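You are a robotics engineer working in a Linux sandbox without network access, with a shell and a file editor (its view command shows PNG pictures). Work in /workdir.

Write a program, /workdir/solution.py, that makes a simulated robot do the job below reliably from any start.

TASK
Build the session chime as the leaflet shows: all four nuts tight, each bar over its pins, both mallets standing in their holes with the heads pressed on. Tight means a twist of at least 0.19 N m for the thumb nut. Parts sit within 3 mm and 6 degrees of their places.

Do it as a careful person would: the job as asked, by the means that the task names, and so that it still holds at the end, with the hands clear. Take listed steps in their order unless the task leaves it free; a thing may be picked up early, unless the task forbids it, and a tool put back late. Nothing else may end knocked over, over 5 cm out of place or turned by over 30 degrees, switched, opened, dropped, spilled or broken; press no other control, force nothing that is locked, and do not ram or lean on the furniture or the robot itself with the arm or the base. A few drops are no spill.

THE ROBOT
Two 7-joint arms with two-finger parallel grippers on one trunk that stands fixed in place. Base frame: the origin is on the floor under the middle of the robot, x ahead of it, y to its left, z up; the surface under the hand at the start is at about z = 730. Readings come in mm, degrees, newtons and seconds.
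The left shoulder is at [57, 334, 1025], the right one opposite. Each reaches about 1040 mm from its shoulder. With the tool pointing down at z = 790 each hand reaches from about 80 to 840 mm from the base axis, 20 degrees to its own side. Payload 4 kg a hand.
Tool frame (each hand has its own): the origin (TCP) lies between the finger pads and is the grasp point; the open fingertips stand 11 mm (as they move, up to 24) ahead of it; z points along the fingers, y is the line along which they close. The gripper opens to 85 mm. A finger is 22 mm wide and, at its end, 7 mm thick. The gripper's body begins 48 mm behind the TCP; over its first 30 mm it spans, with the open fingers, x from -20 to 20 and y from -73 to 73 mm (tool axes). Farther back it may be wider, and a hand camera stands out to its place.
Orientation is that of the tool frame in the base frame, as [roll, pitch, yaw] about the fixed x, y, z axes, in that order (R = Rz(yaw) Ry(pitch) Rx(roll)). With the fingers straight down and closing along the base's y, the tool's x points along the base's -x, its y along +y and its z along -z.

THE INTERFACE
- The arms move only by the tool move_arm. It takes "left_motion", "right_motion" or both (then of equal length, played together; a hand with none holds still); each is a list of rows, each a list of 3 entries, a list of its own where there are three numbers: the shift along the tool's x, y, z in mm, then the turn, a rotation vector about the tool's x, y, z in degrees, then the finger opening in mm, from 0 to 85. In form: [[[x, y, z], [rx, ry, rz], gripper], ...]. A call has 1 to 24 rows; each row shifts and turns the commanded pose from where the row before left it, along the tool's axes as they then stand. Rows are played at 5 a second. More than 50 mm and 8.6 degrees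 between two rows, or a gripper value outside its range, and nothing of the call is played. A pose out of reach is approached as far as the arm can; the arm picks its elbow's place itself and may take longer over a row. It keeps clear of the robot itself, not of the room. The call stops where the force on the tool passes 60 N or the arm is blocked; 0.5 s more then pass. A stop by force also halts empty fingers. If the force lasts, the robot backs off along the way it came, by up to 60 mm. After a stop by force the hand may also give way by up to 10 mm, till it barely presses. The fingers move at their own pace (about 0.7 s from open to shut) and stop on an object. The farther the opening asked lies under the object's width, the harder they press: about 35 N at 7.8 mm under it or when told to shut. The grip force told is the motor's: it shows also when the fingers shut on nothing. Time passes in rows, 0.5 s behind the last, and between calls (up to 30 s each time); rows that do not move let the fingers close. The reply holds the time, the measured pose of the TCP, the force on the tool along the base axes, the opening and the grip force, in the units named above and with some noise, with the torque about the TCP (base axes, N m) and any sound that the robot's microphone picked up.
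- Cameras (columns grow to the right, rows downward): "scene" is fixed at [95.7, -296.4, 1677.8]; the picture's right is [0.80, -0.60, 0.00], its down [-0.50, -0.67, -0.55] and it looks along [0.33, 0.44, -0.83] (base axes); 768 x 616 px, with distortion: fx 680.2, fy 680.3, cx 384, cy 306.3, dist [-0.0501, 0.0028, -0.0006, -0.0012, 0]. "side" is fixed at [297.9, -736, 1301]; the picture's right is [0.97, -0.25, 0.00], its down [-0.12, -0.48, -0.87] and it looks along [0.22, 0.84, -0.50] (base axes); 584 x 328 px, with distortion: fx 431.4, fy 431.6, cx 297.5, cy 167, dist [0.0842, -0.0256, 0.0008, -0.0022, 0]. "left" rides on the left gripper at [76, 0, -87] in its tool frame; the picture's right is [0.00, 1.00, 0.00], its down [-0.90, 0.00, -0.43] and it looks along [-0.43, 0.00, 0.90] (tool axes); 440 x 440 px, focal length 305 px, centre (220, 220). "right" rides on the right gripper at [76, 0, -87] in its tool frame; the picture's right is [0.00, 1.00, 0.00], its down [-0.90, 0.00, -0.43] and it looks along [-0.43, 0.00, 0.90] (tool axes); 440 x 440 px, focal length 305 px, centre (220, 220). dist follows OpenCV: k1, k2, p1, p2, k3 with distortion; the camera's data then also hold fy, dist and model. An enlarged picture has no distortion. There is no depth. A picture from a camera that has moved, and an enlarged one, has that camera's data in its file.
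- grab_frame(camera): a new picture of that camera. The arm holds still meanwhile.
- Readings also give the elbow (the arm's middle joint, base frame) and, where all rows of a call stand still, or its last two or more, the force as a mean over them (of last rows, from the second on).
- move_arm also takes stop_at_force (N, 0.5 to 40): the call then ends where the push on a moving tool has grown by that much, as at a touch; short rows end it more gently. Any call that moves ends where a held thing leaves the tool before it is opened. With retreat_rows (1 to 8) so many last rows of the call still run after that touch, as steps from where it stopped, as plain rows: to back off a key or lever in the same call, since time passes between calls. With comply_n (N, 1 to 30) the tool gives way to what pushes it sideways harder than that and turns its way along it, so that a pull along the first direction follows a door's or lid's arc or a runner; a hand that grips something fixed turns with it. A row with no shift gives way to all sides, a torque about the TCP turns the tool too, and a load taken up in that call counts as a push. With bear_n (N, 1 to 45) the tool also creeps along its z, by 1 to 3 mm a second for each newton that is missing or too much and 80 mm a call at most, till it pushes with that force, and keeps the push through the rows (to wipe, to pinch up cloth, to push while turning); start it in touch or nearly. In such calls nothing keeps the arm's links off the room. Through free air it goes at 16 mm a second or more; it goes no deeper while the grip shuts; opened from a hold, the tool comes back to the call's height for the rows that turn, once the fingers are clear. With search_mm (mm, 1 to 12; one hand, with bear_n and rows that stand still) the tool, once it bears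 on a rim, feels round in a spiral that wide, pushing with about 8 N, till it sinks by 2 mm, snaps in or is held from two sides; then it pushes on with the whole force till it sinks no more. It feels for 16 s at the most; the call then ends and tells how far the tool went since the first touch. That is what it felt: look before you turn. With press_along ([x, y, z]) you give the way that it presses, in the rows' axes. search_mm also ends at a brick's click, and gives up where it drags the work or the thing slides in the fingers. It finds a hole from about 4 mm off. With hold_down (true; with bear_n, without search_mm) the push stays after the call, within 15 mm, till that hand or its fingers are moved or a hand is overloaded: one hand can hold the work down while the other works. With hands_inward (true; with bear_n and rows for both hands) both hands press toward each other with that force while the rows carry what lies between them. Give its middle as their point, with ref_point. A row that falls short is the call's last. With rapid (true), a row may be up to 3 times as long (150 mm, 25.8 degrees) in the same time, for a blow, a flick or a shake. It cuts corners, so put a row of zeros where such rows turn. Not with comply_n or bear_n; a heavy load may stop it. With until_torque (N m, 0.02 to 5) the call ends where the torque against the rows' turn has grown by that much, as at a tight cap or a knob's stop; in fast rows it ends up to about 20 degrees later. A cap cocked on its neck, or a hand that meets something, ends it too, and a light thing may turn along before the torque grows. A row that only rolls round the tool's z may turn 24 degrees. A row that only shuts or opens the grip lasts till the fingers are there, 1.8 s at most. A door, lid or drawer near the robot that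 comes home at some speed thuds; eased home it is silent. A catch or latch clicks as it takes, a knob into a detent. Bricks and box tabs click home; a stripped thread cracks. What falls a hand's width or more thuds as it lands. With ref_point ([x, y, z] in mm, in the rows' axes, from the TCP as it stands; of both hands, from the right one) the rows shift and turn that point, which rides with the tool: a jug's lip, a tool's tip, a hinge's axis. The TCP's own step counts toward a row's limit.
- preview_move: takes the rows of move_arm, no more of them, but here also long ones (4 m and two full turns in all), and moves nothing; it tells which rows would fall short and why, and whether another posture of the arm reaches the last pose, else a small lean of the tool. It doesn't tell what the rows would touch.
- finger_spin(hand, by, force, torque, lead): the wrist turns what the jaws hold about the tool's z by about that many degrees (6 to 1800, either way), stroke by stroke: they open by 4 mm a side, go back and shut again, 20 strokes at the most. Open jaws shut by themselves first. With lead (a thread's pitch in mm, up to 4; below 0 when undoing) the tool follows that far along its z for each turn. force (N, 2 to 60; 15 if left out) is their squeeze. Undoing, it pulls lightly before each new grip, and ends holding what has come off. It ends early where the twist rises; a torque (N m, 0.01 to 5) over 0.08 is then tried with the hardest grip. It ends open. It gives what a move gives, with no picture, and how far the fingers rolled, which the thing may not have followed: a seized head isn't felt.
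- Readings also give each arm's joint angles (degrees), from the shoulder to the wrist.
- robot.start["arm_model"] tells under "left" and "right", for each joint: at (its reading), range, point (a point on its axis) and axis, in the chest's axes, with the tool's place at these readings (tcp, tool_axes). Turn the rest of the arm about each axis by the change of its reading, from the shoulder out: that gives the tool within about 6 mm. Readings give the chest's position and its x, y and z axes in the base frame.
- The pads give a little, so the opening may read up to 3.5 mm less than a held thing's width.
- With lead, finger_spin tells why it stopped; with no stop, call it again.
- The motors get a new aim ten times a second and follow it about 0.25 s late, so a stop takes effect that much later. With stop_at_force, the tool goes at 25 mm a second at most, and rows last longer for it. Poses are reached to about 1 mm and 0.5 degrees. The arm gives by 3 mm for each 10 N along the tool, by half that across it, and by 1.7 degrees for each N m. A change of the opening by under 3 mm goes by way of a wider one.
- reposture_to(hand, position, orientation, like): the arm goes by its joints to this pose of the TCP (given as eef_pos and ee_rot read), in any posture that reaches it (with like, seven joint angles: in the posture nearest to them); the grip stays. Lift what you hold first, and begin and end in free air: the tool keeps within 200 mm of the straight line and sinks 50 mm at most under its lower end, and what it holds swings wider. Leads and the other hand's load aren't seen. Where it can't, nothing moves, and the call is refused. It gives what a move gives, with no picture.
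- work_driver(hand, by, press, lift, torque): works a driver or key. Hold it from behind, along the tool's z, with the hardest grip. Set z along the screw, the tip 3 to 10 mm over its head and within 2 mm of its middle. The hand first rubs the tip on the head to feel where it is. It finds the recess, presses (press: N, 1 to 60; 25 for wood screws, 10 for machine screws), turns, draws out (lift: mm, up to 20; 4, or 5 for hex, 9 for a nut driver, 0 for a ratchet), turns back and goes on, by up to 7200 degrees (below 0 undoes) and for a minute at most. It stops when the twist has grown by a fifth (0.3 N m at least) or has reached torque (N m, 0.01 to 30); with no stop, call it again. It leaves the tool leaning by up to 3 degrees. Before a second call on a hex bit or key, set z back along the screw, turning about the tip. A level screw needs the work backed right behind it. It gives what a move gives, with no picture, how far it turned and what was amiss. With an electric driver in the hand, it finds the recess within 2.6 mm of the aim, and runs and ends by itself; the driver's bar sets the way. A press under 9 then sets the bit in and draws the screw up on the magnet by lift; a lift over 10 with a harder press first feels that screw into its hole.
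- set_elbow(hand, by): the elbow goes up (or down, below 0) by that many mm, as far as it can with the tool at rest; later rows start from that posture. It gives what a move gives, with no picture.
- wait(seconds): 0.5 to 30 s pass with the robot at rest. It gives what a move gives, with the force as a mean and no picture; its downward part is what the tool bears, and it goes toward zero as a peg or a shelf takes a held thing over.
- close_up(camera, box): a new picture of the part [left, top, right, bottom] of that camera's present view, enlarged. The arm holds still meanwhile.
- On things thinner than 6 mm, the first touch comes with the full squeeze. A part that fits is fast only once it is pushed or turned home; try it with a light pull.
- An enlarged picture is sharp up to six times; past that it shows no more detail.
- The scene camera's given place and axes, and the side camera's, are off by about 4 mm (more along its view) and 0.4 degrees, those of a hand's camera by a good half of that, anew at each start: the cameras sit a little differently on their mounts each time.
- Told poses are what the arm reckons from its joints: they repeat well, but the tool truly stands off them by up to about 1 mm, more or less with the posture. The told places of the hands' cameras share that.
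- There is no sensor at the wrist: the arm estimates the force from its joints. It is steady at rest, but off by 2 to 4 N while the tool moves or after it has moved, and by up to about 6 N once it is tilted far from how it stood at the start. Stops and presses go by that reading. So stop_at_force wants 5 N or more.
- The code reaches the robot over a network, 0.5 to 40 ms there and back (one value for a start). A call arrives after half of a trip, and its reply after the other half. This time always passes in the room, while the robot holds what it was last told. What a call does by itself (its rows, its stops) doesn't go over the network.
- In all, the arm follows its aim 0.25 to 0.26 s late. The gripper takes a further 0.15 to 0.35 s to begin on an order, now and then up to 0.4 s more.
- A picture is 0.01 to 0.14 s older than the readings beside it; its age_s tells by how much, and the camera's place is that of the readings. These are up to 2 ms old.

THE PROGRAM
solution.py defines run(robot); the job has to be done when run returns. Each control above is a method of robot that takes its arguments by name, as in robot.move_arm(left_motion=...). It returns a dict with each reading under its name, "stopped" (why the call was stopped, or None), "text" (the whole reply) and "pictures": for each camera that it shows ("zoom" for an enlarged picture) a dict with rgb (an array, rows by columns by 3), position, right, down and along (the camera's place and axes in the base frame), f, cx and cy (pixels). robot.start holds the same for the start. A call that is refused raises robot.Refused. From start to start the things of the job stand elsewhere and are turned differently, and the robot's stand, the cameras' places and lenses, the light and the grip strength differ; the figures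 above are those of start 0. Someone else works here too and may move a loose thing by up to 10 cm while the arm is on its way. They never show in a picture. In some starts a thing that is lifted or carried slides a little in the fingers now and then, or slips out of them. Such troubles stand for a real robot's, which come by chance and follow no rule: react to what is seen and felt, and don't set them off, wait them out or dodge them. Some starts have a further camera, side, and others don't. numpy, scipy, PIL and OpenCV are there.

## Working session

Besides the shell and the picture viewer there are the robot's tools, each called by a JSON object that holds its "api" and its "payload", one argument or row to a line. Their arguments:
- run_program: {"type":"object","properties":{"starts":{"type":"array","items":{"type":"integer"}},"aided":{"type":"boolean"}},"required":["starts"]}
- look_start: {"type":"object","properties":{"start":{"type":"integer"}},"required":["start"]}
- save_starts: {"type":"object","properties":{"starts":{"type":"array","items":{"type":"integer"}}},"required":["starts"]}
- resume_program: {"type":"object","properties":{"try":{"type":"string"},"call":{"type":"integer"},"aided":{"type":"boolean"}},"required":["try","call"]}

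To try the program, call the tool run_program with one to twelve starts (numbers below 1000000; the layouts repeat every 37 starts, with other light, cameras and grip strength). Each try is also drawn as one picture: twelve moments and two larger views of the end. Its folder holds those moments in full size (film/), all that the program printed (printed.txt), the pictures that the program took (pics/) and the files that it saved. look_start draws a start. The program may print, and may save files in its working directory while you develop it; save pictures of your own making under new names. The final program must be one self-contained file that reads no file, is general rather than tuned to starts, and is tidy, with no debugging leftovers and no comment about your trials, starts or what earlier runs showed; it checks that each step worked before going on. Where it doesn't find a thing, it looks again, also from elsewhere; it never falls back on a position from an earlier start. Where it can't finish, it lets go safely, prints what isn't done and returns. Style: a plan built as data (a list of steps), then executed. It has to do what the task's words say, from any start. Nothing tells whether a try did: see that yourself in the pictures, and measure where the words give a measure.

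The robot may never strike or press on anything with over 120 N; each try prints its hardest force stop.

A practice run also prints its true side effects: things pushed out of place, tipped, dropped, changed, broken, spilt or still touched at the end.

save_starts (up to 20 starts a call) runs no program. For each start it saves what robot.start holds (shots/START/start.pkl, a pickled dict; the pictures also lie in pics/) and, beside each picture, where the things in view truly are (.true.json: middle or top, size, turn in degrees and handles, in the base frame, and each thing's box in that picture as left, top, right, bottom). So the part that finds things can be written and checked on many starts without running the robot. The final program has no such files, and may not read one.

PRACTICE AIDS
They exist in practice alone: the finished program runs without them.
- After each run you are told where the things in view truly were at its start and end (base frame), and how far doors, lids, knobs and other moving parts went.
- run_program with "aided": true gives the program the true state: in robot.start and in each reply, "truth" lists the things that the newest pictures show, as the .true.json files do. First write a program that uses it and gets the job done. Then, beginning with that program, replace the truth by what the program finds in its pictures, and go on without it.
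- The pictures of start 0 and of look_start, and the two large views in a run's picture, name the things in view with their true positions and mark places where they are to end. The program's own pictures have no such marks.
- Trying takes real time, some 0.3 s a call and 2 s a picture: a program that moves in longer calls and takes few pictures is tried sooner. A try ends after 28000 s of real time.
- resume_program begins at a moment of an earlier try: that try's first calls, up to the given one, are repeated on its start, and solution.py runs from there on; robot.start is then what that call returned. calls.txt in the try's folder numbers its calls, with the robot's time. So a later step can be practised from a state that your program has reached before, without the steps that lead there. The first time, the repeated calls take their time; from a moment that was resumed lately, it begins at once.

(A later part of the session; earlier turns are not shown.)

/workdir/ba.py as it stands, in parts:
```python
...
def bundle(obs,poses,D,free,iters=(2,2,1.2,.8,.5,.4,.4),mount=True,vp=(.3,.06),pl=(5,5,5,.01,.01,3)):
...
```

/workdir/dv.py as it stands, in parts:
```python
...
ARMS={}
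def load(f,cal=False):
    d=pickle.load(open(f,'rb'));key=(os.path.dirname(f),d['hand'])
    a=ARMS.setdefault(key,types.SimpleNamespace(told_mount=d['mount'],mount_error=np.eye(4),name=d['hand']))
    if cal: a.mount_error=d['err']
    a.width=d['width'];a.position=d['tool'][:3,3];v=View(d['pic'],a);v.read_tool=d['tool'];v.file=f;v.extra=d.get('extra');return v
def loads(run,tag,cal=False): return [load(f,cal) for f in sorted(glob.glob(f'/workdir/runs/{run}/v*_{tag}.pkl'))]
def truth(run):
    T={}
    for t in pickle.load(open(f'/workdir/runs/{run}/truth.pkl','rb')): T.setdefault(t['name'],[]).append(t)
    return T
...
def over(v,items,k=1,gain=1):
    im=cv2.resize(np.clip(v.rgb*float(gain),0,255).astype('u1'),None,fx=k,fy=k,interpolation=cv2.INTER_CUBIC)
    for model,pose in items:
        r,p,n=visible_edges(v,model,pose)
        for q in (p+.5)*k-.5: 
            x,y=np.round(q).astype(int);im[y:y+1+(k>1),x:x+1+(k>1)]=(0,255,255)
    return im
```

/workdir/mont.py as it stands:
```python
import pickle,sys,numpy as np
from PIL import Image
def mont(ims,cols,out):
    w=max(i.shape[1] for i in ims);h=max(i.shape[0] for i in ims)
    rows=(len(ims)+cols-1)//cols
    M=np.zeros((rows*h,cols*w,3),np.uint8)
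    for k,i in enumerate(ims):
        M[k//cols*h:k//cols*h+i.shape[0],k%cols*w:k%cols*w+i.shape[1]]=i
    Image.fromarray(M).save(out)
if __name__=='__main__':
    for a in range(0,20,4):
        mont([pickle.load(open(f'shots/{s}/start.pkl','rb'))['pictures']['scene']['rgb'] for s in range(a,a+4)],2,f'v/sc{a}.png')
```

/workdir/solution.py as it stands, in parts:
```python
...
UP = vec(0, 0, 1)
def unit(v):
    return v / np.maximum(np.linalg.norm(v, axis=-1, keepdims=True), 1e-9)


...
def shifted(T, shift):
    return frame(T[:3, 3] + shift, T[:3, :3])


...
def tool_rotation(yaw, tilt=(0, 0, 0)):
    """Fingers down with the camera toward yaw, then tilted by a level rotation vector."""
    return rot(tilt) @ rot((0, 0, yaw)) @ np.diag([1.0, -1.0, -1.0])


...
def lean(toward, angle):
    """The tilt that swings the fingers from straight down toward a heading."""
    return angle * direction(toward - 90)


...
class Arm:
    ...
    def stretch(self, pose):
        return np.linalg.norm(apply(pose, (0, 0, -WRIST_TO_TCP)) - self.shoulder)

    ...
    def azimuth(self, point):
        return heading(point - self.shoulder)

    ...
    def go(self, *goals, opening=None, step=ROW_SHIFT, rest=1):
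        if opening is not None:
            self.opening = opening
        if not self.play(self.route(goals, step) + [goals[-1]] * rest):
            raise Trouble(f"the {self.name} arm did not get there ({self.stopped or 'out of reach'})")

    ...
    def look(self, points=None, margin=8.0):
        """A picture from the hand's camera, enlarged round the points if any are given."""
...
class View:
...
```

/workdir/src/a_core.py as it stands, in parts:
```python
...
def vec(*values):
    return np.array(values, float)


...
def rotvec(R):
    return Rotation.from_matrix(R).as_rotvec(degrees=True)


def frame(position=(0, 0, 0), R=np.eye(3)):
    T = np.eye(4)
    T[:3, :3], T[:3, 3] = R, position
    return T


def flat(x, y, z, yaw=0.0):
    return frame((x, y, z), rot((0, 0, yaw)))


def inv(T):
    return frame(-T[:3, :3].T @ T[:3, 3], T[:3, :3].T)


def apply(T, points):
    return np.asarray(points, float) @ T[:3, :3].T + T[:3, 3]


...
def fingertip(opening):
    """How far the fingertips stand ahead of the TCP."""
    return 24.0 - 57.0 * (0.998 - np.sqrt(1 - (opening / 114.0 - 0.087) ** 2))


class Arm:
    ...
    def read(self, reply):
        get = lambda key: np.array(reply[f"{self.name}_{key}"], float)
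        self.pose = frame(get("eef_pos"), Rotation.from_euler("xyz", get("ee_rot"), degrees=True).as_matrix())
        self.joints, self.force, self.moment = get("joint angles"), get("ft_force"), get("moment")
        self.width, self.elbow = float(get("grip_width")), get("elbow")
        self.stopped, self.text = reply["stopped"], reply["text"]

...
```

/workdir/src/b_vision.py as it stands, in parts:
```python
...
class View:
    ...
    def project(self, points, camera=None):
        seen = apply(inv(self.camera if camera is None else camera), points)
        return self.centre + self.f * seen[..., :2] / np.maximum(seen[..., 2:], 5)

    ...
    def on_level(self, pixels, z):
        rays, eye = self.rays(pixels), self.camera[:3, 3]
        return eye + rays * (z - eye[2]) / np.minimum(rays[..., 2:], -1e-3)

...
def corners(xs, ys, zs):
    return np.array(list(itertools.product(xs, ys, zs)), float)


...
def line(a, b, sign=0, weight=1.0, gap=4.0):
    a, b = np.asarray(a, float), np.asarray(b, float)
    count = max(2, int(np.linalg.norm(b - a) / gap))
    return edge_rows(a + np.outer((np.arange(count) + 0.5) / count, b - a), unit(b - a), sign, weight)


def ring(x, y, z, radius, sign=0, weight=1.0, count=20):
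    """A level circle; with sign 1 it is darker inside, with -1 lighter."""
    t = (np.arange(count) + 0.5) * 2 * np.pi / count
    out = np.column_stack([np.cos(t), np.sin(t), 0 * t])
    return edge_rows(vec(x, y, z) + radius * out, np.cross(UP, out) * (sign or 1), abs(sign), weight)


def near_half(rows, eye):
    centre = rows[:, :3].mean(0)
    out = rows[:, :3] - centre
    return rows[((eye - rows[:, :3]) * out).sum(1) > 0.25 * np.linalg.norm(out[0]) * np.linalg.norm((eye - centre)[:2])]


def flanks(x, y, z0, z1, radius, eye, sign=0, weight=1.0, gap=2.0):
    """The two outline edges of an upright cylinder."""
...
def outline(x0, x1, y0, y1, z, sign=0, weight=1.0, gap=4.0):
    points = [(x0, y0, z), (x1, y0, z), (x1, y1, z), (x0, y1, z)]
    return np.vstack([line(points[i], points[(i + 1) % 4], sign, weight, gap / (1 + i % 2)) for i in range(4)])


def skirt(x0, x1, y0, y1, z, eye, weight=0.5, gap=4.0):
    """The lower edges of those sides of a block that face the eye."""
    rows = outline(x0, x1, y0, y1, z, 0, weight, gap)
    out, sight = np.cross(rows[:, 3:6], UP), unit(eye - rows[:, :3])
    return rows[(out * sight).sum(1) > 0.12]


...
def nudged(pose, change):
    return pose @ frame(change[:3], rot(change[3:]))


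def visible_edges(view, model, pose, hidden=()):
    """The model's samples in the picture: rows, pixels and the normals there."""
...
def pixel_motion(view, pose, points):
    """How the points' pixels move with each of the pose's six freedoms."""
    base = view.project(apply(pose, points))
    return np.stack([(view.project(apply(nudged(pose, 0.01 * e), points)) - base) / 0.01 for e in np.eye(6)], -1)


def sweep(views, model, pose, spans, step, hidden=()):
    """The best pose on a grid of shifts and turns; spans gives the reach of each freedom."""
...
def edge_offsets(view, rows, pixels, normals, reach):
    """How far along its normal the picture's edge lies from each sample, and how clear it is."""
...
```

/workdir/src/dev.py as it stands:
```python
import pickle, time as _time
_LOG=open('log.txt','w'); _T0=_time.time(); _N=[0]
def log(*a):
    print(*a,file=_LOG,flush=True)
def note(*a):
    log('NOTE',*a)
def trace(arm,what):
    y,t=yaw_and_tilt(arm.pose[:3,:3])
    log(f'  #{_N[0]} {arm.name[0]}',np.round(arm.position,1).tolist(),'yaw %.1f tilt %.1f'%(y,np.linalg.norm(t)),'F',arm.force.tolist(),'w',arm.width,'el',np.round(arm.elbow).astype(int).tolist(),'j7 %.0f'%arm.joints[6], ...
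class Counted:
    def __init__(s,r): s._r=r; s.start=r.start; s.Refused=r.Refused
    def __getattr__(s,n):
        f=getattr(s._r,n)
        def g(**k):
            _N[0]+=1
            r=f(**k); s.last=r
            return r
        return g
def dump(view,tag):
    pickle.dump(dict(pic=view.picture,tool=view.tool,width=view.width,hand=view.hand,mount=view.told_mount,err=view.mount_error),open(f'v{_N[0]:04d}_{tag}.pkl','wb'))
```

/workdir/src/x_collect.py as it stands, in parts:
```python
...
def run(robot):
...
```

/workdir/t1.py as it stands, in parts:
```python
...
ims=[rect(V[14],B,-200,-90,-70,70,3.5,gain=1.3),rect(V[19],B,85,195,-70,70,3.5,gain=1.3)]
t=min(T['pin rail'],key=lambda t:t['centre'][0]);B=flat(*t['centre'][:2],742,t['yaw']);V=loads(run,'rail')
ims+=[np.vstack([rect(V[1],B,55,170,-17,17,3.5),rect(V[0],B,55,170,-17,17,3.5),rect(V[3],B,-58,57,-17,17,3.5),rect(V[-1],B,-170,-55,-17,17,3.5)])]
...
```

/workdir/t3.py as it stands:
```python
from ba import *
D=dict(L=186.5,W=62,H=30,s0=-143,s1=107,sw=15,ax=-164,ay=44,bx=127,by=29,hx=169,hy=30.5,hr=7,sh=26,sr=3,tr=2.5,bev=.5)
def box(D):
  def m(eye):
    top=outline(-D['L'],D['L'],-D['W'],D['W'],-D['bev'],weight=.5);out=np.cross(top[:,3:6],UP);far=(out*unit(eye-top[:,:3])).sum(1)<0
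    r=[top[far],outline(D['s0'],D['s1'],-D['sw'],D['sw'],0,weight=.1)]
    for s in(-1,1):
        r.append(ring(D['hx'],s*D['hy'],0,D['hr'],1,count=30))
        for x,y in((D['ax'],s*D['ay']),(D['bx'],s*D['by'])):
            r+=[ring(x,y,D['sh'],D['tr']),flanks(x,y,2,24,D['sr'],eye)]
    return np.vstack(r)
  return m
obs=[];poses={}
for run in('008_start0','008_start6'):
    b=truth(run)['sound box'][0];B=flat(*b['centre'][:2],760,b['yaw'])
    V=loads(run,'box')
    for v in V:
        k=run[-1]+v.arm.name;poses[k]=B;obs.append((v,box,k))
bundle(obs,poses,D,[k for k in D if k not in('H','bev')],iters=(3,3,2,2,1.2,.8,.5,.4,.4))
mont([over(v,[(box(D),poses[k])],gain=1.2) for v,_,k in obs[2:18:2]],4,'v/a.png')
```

```bash
cd /workdir; cat > t4.py <<'E'
exec(open('t3.py').read().replace('H=30','H=36').replace('sh=26','sh=20').replace(',760,',',766,').replace('2,24','2,18').replace('tr=2.5','tr=2.1').split('mont(')[0])
import pickle
pickle.dump({k:a.mount_error for k,a in ARMS.items()},open('cal.pkl','wb'))
# rails
def rail(D):
  def m(eye):
    r=[outline(-D['L'],D['L'],-D['W'],D['W'],0),outline(-D['fl'],D['fl'],-D['fw'],D['fw'],D['fh'],1),skirt(-D['L'],D['L'],-D['W'],D['W'],-D['H'],eye)]
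    for s in(-1,1): r.append(ring(s*D['hx'],0,0,D['hr'],1))
    for k in range(-3,4): r+=[ring(k*D['p'],0,D['ph'],D['tr'],count=10),flanks(k*D['p'],0,3,11,D['pr'],eye)]
    return np.vstack(r)
  return m
R=dict(L=160,W=10,H=10,fl=125,fw=5,fh=2,hx=146,hr=3.5,p=36,ph=17,tr=1.2,pr=2.5)
obs=[];poses={}
for run in('008_start0','008_start6'):
    t=min(truth(run)['pin rail'],key=lambda t:t['centre'][0]);poses[run]=flat(*t['centre'][:2],740,t['yaw'])
    obs+=[(v,rail,run) for v in loads(run,'rail')]
bundle(obs,poses,R,list(R),mount=False,iters=(3,2,2,1.2,.8,.5,.4,.4))
ims=[over(v,[(rail(R),poses[k])],gain=1.2) for v,_,k in obs[:4]]
cols='red orange yellow green blue purple'.split()
B={'W':11,'hr':3.3,'H':6};B.update({'L%d'%i:75-3.5*i for i in range(6)});B.update({'h%d'%i:41.4-1.93*i for i in range(6)})
def barf(i):
  def f(D):
    return lambda eye:np.vstack([outline(-D['L%d'%i],D['L%d'%i],-D['W'],D['W'],0),skirt(-D['L%d'%i],D['L%d'%i],-D['W'],D['W'],-D['H'],eye,.2)]+[ring(s*D['h%d'%i],0,0,D['hr'],1) for s in(-1,1)])
  return f
obs=[];poses={}
for run in('008_start0','008_start6'):
    V=loads(run,'rack')
    for i,c in enumerate(cols):
        t=truth(run)[c+' bar'][0];poses[run[-1]+c]=flat(*t['centre'][:2],750,t['yaw']+90);obs+=[(v,barf(i),run[-1]+c) for v in V]
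bundle(obs,poses,B,list(B),mount=False)
ims+=[v.rgb for v in loads('008_start0','fing')]
mont(ims,4,'v/a.png')
E
python3 t4.py | tail -n +11
```

```text
L=159.96(0.20) W=9.86(0.03) H=11.89(0.38) fl=124.06(0.17) fw=5.02(0.02) fh=1.34(0.14) hx=146.03(0.18) hr=3.40(0.04) p=36.06(0.05) ph=15.50(0.20) tr=1.21(0.04) pr=2.54(0.04)
left [-0.  0.  0. -0. -0. -0.] [0. 0. 0. 0. 0. 0.]
left [-0.  0.  0.  0. -0.  0.] [0. 0. 0. 0. 0. 0.]
008_start0 [666.67  42.52 742.35] -91.58
008_start6 [692.74  74.11 741.02] -90.88
view rms [0.11 0.07 0.06 0.01 0.02 0.01] res mm, share [0.09 0.91]
W=11.09(0.02) hr=3.26(0.02) H=4.88(0.14) L0=75.20(0.13) L1=71.44(0.14) L2=68.16(0.13) L3=64.35(0.17) L4=61.29(0.11) L5=57.69(0.11) h0=41.64(0.09) h1=39.58(0.09) h2=37.67(0.08) h3=35.72(0.12) h4=33.86(0.07) h5=31.84(0.08)
left [0. 0. 0. 0. 0. 0.] [0. 0. 0. 0. 0. 0.]
left [ 0.  0.  0.  0. -0. -0.] [0. 0. 0. 0. 0. 0.]
0red [461.77 362.47 749.9 ] 93.82
0orange [587.75 370.76 750.16] 93.86
0yellow [377.72 356.95 749.89] 93.78
0green [629.49 373.54 750.22] 93.79
0blue [503.7  365.24 749.56] 93.83
0purple [419.75 359.7  749.83] 93.76
6red [577.48 374.59 748.7 ] 85.71
6orange [703.46 365.21 748.96] 85.79
6yellow [493.45 380.93 748.64] 85.65
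6green [745.25 362.11 749.15] 85.71
6blue [619.43 371.49 748.49] 85.73
6purple [535.46 377.76 748.57] 85.71
view rms [0.16 0.18 0.11 0.04 0.03 0.03] res mm, share [0.25 0.92]
```

View /workdir/v/a.png

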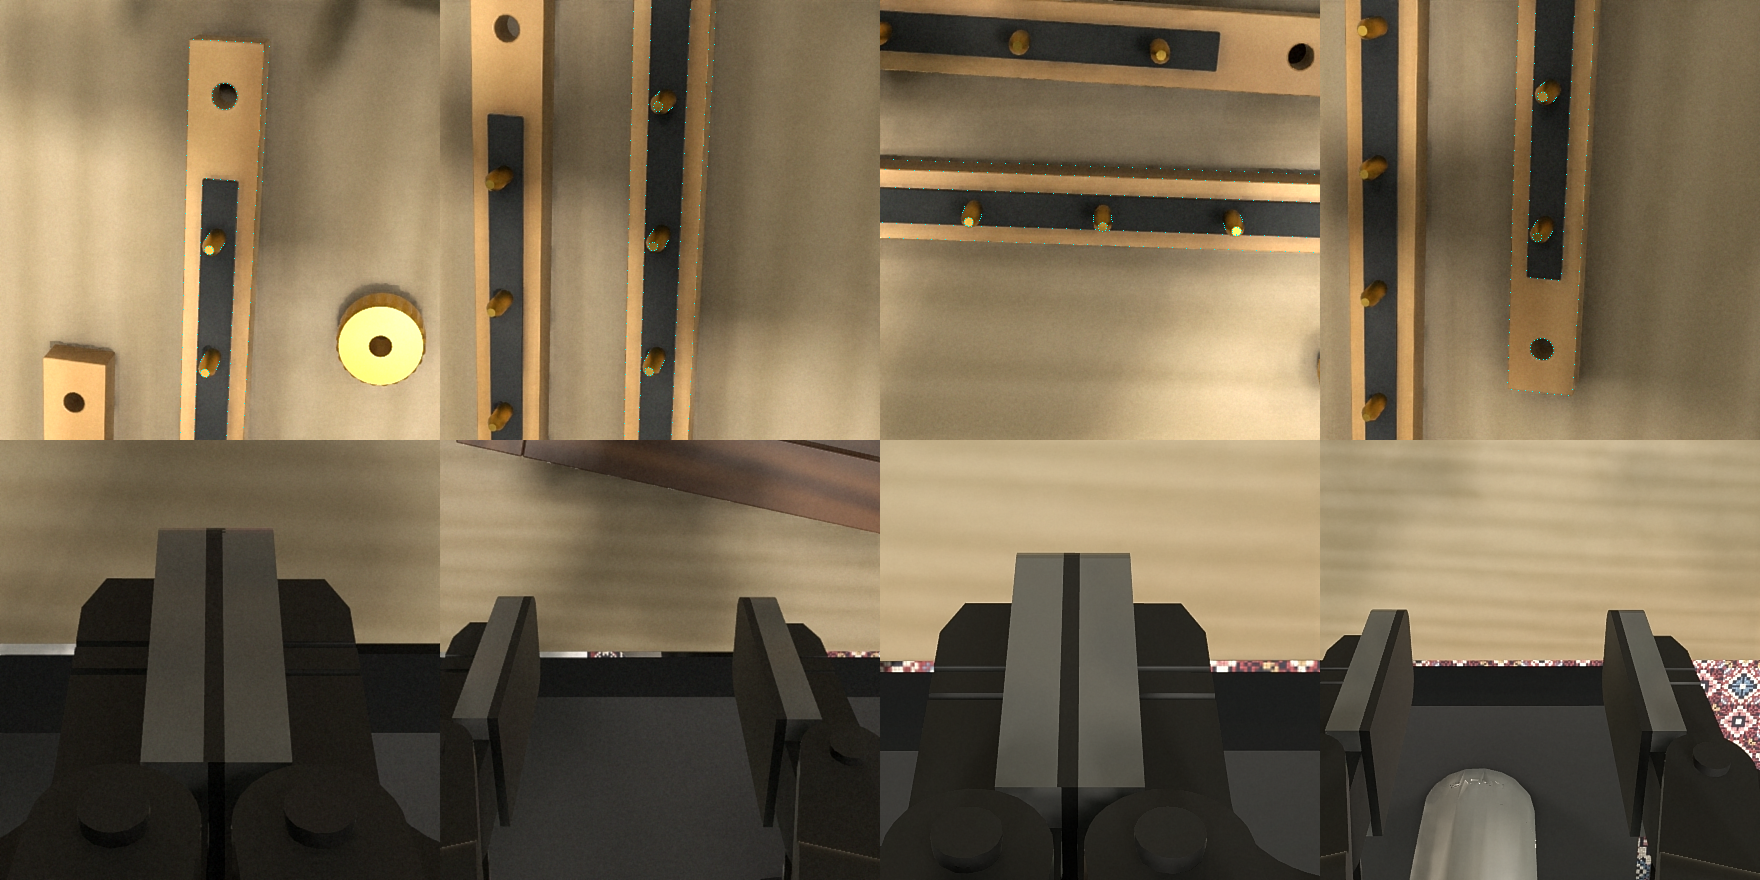

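```bash
cd /workdir
cat > t5.py <<'E'
exec(open('t3.py').read().replace('H=30','H=36').replace('sh=26','sh=20').replace(',760,',',766,').replace('2,24','2,18').replace('tr=2.5','tr=2.1').split('mont(')[0].replace('.4,.4))','.4,.4),pl=(5,5,.3,.01,.01,3))'))
import pickle
pickle.dump({k:a.mount_error for k,a in ARMS.items()},open('cal.pkl','wb'))
def fingf(w):
  def f(D):
    def m(eye):
        tip=fingertip(w)+D['dz' if w<5 else 'dz2'];r=[];h=max(w,0)/2 if w>5 else 0
        for s in(-1,1):
            y0,y1=sorted((s*(h+D['a']),s*(h+D['b'])));x=D['x']
            r+=[line((x,y0,tip-D['l']+1),(x,y0,tip-2),gap=1.5),line((x,y1,tip-D['l']+1),(x,y1,tip-2),gap=1.5),line((x,y0,tip),(x,y1,tip),gap=.6),line((x,y0,tip-D['l']),(x,y1,tip-D['l']),gap=.6)]
        return np.vstack(r)
    return m
  return f
F=dict(a=1,b=6.5,x=11,l=37.5,dz=0,dz2=0)
ims=[]
for run in('008_start0','008_start6'):
  for h in('left','right'):
    obs=[];poses={};F=dict(a=1,b=6.5,x=11,l=37.5,dz=0,dz2=0)
    for v in loads(run,'fing'):
        if v.arm.name!=h: continue
        v.masks['hand']=np.ones((440,440),'u1');poses[v.file[-13:]]=v.tool;obs.append((v,fingf(v.opening),v.file[-13:]));print(v.opening,end=' ')
    import io,contextlib
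    o=io.StringIO()
    with contextlib.redirect_stdout(o): bundle(obs,poses,F,list(F),mount=False,vp=(1e-3,1e-3),pl=(1e-3,1,1e-3,1e-3,1e-3,1e-3),iters=(2,2,1.2,.8,.5,.3,.3))
    L=o.getvalue().split('\n');print(L[0],L[-2],[apply(inv(v.tool),poses[k][:3,3])[1].round(2) for v,_,k in obs])
    ims+=[over(v,[(m(F),poses[k])],gain=1.5) for v,m,k in obs]
mont(ims[:4],4,'v/a.png')
E
python3 t5.py
```

```text
L=186.21(0.18) W=61.73(0.24) s0=-144.24(0.16) s1=106.84(0.21) sw=15.95(0.09) ax=-164.28(0.11) ay=43.43(0.17) bx=127.19(0.11) by=27.77(0.11) hx=168.41(0.12) hy=30.01(0.12) hr=6.70(0.03) sh=20.08(0.14) sr=3.07(0.02) tr=2.01(0.02)
left [-1.3   0.66  0.96 -0.18  0.03 -0.24] [0.43 0.51 1.14 0.09 0.08 0.06]
right [ 0.41 -1.92  0.17 -0.08  0.09 -0.18] [0.44 0.51 1.15 0.09 0.09 0.06]
left [-0.65  2.62  1.2  -0.    0.24 -0.15] [0.41 0.49 1.14 0.09 0.08 0.06]
right [ 0.25 -0.43 -1.39  0.02  0.03  0.18] [0.53 0.55 1.15 0.1  0.1  0.1 ]
0left [383.66  40.14 766.09] -102.37
0right [383.54  39.81 766.09] -102.48
6left [557.99  77.65 766.  ] -90.55
6right [558.21  77.68 766.01] -90.55
view rms [0.12 0.12 0.08 0.02 0.02 0.02] res mm, share [0.13 0.84]
0.0 40.0 a=0.73(0.04) b=5.49(0.05) x=13.88(0.16) l=32.36(0.16) dz=-7.80(0.29) dz2=-7.32(0.29) view rms [0. 0. 0. 0. 0. 0.] res mm, share [0.06 0.97] [np.float64(-0.1), np.float64(0.0)]
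0.0 40.0 a=0.74(0.04) b=5.48(0.05) x=13.85(0.16) l=32.47(0.15) dz=-6.89(0.29) dz2=-6.41(0.29) view rms [0. 0. 0. 0. 0. 0.] res mm, share [0.06 0.98] [np.float64(-0.14), np.float64(-0.06)]
0.0 40.0 a=0.80(0.04) b=5.49(0.04) x=13.87(0.15) l=32.24(0.16) dz=-8.13(0.29) dz2=-7.63(0.30) view rms [0. 0. 0. 0. 0. 0.] res mm, share [0.06 0.97] [np.float64(-0.23), np.float64(-0.23)]
0.0 40.0 a=0.75(0.04) b=5.50(0.05) x=13.61(0.16) l=32.51(0.16) dz=-7.15(0.30) dz2=-6.71(0.30) view rms [0. 0. 0. 0. 0. 0.] res mm, share [0.06 0.97] [np.float64(-0.13), np.float64(-0.19)]
```

```bash
cd /workdir
cat > t6.py <<'E'
from ba import *
run='008_start0';T=truth(run);V=loads(run,'nut');S=loads(run,'stick')+loads(run,'sticktop');loads(run,'box');SV=loads(run,'survey')
for k,e in pickle.load(open('cal.pkl','rb')).items():
    if k in ARMS: ARMS[k].mount_error=e
def nut(D): return lambda eye:np.vstack([ring(0,0,0,D['r'],count=40),ring(0,0,0,D['h'],1),near_half(ring(0,0,-D['k'],D['R'],count=40),eye),flanks(0,0,-9,-1,D['R'],eye)])
N=dict(r=12,h=3.3,k=11,R=12.5);P={'n':flat(411,-203,745)}
P['n']=sweep(V[:1],nut(N),P['n'],(3,3,0,0,0,0),.5)
bundle([(v,nut,'n') for v in V[:2]],P,N,list(N),mount=False,iters=(1,1,.8,.5,.4,.4))
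ims=[over(V[1],[(nut(N),P['n'])])]
def stick(D): return lambda eye:np.vstack([ring(0,0,0,D['t']),flanks(0,0,-11,-3,D['n'],eye),ring(0,0,-D['sh'],D['r'],weight=.5),flanks(0,0,-70,-16,D['r'],eye),flanks(0,0,-115,-85,D['s'],eye,-1*0),near_half(ring(0,0,-D['sl'],D['s'],count=30),eye),near_half(ring(0,0,-D['st'],D['hr'],count=30),eye)])
K=dict(t=2.1,n=3.2,sh=13,r=4.75,s=5.5,sl=77,st=123,hr=7);P={}
for i,t in enumerate(T['mallet stick']): P[i]=flat(*t['centre'][:2],883)
bundle([(v,stick,i) for v in S for i in (0,1)],P,K,list(K),mount=False,iters=(2,2,2,1,1,.8,.5,.4,.4),pl=(3,3,.5,1,1,.01))
print([rotvec(P[i][:3,:3]) for i in P])
ims+=[over(v,[(stick(K),P[i]) for i in P]) for v in (S[0],S[2])]
def head(D): return lambda eye:np.vstack([ring(0,0,0,D['r'],count=40),near_half(ring(0,0,-D['k'],D['R2'],count=40),eye),flanks(0,0,-14,-6,D['R'],eye,gap=1)])
v=S[4];p=v.on_level(vec(285,393),750);print(p,[w.on_level(w.project(p),750) for w in SV[5:6]])
H=dict(r=10.5,k=18,R=12,R2=11);P={'h':frame(p)}
bundle([(w,head,'h') for w in (S[4],SV[5],SV[6],SV[2])],P,H,list(H),mount=False,iters=(3,3,2,2,1,1,.8,.5,.4,.4),pl=(5,5,5,.01,.01,.01))
ims+=[over(v,[(head(H),P['h'])])]
mont(ims,4,'v/a.png')
E
python3 t6.py | grep -v '^right\|^left'
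```

```text
r=11.75(0.07) h=3.31(0.05) k=9.91(0.22) R=12.53(0.10)
n [ 411.02 -202.66  746.12] 0.00
view rms [0.12 0.01 0.   0.   0.02 0.  ] res mm, share [0.04 0.95]
t=2.00(0.03) n=2.97(0.04) sh=12.03(0.12) r=4.43(0.02) s=5.42(0.03) sl=74.39(0.23) st=122.09(0.52) hr=7.23(0.18)
0 [ 621.02 -163.38  883.25] 0.00
1 [ 669.83 -174.14  883.31] 0.00
view rms [0.1  0.11 0.06 0.02 0.01 0.01] res mm, share [0.08 0.83]
[array([-0.05, -0.02, -0.  ]), array([-0.12, -0.03,  0.  ])]
[ 836.23 -182.15  750.  ] [array([ 836.23, -182.15,  750.  ])]
r=12.01(0.07) k=22.32(0.56) R=11.72(0.14) R2=9.72(0.42)
h [ 837.39 -182.28  750.68] -0.00
view rms [0.08 0.05 0.03 0.02 0.03 0.01] res mm, share [0.35 0.78]
```

View /workdir/v/a.png

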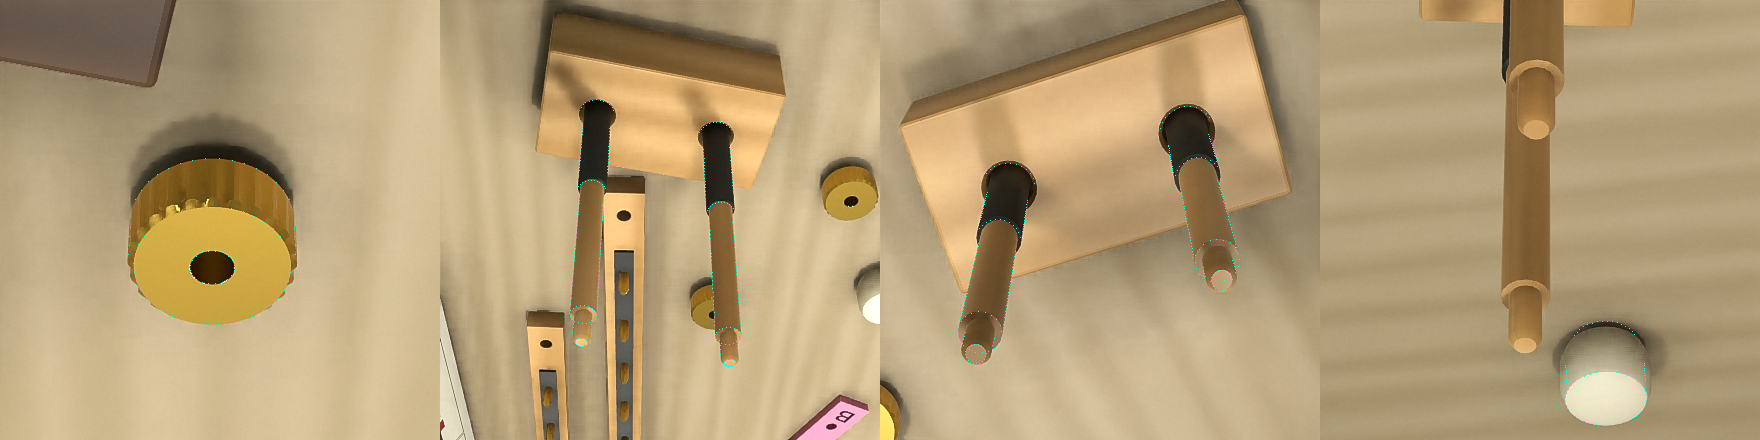

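```bash
cd /workdir
cat > src/c_parts.py <<'E'


# ---------------------------------------------------------------- the kit
# Each part's frame lies in the middle of its top face, x along its length.

BOX_HEIGHT, STUD_HEIGHT = 36.0, 20.0
STUDS = [(x, side * y) for side in (1, -1) for x, y in ((-164.3, 43.4), (127.2, 27.8))]
MALLET_HOLES = [(168.4, 30.0), (168.4, -30.0)]
RAIL_HEIGHT, RAIL_HOLE, FELT, PIN_PITCH, PIN_HEIGHT = 12.0, 146.0, 1.5, 36.0, 15.0
BAR_HEIGHT, RACK_HEIGHT = 6.0, 14.0
BAR_HUES = {"red": 0, "orange": 22, "yellow": 50, "green": 130, "blue": 220, "purple": 272, "pink": 332}
BAR_LENGTHS = {colour: 150.0 - 7 * i for i, colour in enumerate(BAR_HUES)}
NUT_HEIGHT, HEAD_HEIGHT = 15.0, 22.0
STICK_LENGTH, TENON, STAND_HEIGHT, STICK_FOOT = 147.0, 12.0, 31.0, 6.0
PAD_OPENING = 40.0


def stud_edges(x, y, eye, lowest=2.0):
    return np.vstack([ring(x, y, STUD_HEIGHT, 2.0, count=14), flanks(x, y, lowest, STUD_HEIGHT - 2, 3.05, eye)])


def box_edges(eye):
    rim = outline(-186.2, 186.2, -61.7, 61.7, -0.5, weight=0.6)
    far = (np.cross(rim[:, 3:6], UP) * (eye - rim[:, :3])).sum(1) < 0
    rim[~far, 7] = 0.15
    rows = [rim, outline(-144.2, 106.9, -15.9, 15.9, 0, weight=0.1),
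            skirt(-186.2, 186.2, -61.7, 61.7, 0.5 - BOX_HEIGHT, eye, 0.15)]
    rows += [ring(x, y, 0, 6.7, 1, count=28) for x, y in MALLET_HOLES]
    return np.vstack(rows + [stud_edges(x, y, eye) for x, y in STUDS])


def rail_edges(eye):
    rows = [outline(-160, 160, -9.9, 9.9, 0, weight=0.7), outline(-124, 124, -5, 5, FELT, 1),
            skirt(-160, 160, -9.9, 9.9, -RAIL_HEIGHT, eye, 0.3)]
    rows += [ring(x, 0, 0, 3.4, 1) for x in (-RAIL_HOLE, RAIL_HOLE)]
    for x in PIN_PITCH * np.arange(-3, 4):
        rows += [ring(x, 0, PIN_HEIGHT + 0.3, 1.2, weight=0.6, count=10), flanks(x, 0, 3, 11, 2.5, eye),
                 near_half(ring(x, 0, FELT, 2.5, count=12), eye)]
    return np.vstack(rows)


def bar_edges(length):
    def edges(eye):
        x = length / 2
        return np.vstack([outline(-x, x, -11, 11, 0), skirt(-x, x, -11, 11, -BAR_HEIGHT, eye, 0.3)]
                         + [ring(side * 0.2765 * length, 0, 0, 3.25, 1) for side in (-1, 1)])
    return edges


def nut_edges(eye):
    return np.vstack([ring(0, 0, 0, 11.8, count=36), ring(0, 0, 0, 3.3, 1, 1.5),
                      near_half(ring(0, 0, -10, 12.5, weight=0.5, count=36), eye),
                      flanks(0, 0, -9, -1, 12.5, eye, weight=0.5)])


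def head_edges(eye):
    return np.vstack([ring(0, 0, 0, 11.5, count=36), flanks(0, 0, -14, -5, 12.0, eye, gap=1.5),
                      near_half(ring(0, 0, -18, 11.8, weight=0.5, count=36), eye)])


def stick_edges(eye):
    return np.vstack([ring(0, 0, 0, 2.0, count=14), flanks(0, 0, -11, -3, 3.0, eye),
                      ring(0, 0, -TENON, 4.45, weight=0.5), flanks(0, 0, -70, -16, 4.45, eye, gap=3),
                      near_half(ring(0, 0, -74.4, 5.45, count=24), eye), flanks(0, 0, -116, -78, 5.45, eye, gap=3)])


def pad_edges(eye):
    """The light side faces of the finger pads, in the tool's frame, at PAD_OPENING."""
    rows = []
    for side in (-1, 1):
        rows += [line((11, side * y, -13), (11, side * y, 18), gap=1.5) for y in (21.68, 26.64)]
        rows += [line((11, side * 22, z), (11, side * 26.3, z), gap=0.6) for z in (-14.15, 19.7)]
    return np.vstack(rows)


# ---------------------------------------------------------------- the hand camera's mount

def fit_mount(arm, pad_view, box_views, box):
    """Corrects the camera's mount by the pads and by views of the box; returns the box's pose."""
    pad_view.masks["hand"] = np.pad(np.ones((434, 434), np.uint8), 3)
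    loose = np.r_[[2.5] * 3, [0.25] * 3, 8, 8, 3, 0.02, 0.02, 3]
    change = np.zeros(12)
    start = sweep([pad_view], pad_edges, pad_view.tool, (4, 4, 4, 0, 0, 0), 0.5)
    change[:3] = pad_view.told[:3, :3].T @ (pad_view.tool - start)[:3, 3]
    for width in (2.0, 1.5, 1.0, 0.7, 0.5, 0.4, 0.4):
        arm.mount_error = nudged(np.eye(4), change[:6])
        H, g = np.diag(loose ** -2), -change * loose ** -2
        for view in [pad_view] + box_views:
            on_pads = view is pad_view
            pose = view.tool if on_pads else nudged(box, change[6:])
            rows, pixels, normals = visible_edges(view, pad_edges if on_pads else box_edges, pose)
            if len(rows) < 20:
                continue
            scale = view.scale(apply(pose, rows[:, :3].mean(0)))
            span = max(1.6, width * scale * (0.4 if on_pads else 1))
            offsets, clarity = edge_offsets(view, rows, pixels, normals, span)
            J = np.einsum("nak,na->nk", pixel_motion(view, pose, rows[:, :3]), normals)
            points = apply(pose, rows[:, :3])
            by_camera = np.stack([((view.project(points, nudged(view.camera, 0.01 * e)) - pixels) * normals).sum(1)
                                  for e in np.eye(6)], 1) / 0.01
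            J = np.hstack([by_camera, 0 * J if on_pads else J, by_camera])
            weights = rows[:, 7] * clarity / (1 + (offsets / (0.5 * span)) ** 2)
            A, b = (J.T * weights) @ J, (J.T * weights) @ offsets
            wobble = np.r_[[0.1] * 3, [0.01] * 3] if on_pads else np.r_[[0.3] * 3, [0.05] * 3]
            share = A[:12, 12:] @ np.linalg.inv(A[12:, 12:] + np.diag(wobble ** -2))
            H, g = H + A[:12, :12] - share @ A[12:, :12], g + b[:12] - share @ b[12:]
        change += np.linalg.solve(H, g)
    arm.mount_error = nudged(np.eye(4), change[:6])
    return nudged(box, change[6:])
E
cat > src/x_collect.py <<'E'
def aimed(arm,P,yaw,tilt,dist,below=-10):
    R=tool_rotation(yaw,tilt);C=frame((0,0,0),R)@arm.told_mount
    d=C[:3,:3]@unit(vec(0,np.tan(np.radians(below)),1))
    return frame(np.array(P)-d*dist-C[:3,3],R)
def run(robot):
    robot=Counted(robot)
    L,R=Arm(robot,'left'),Arm(robot,'right')
    T={}
    for t in robot.start['truth']: T.setdefault(t['name'],[]).append(t)
    pickle.dump(robot.start['truth'],open('truth.pkl','wb'))
    for a in (L,R): dump(View(robot.start['pictures'][a.name],a),a.name+'_survey')
    park=lambda a:frame((300,440*a.side,1090),tool_rotation(0))
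    R.go(park(R))
    for a,ys in ((L,(380,120)),(R,(-360,-110))):
        for x,z,tl,y in ((385,1120,12,ys[0]),(600,1100,32,ys[0]),(600,1100,32,ys[1]),(385,1120,12,ys[1])):
            a.go(frame((x,y,z),tool_rotation(0,lean(0,tl))),rest=2);dump(a.look(),'survey')
        b=T['sound box'][0];B=flat(*b['centre'][:2],766,b['yaw'])
        e=min((-140,145),key=lambda e:a.stretch(frame(apply(B,(e,0,200)),tool_rotation(0)))-(e>0)*150)
        P=apply(B,(e,0,0));az=a.azimuth(P)-22*a.side
        for yaw in (-90,90):
            G=aimed(a,P,az+yaw,(0,0,0),290)
            a.go(G,rest=2,opening=40);dump(a.look(apply(B,[(e+i,j,0) for i in(-45,45) for j in(-62,62)])),'box')
        dump(a.look(apply(a.pose,corners((11,),(-28,28),(-15,21))),4),'fing')
        a.go(shifted(a.aim,(0,0,100)),park(a),opening=85)
E
cat >> src/dev.py <<'E'
def dump(view,tag,extra=None):
    pickle.dump(dict(pic=view.picture,tool=view.tool,width=view.opening,hand=view.arm.name,mount=view.arm.told_mount,err=view.arm.mount_error,extra=extra),open(f'v{_N[0]:04d}_{tag}.pkl','wb'))
E
cat src/[a-c]_*.py src/dev.py src/x_collect.py > solution.py
```

```text
(no output)
```

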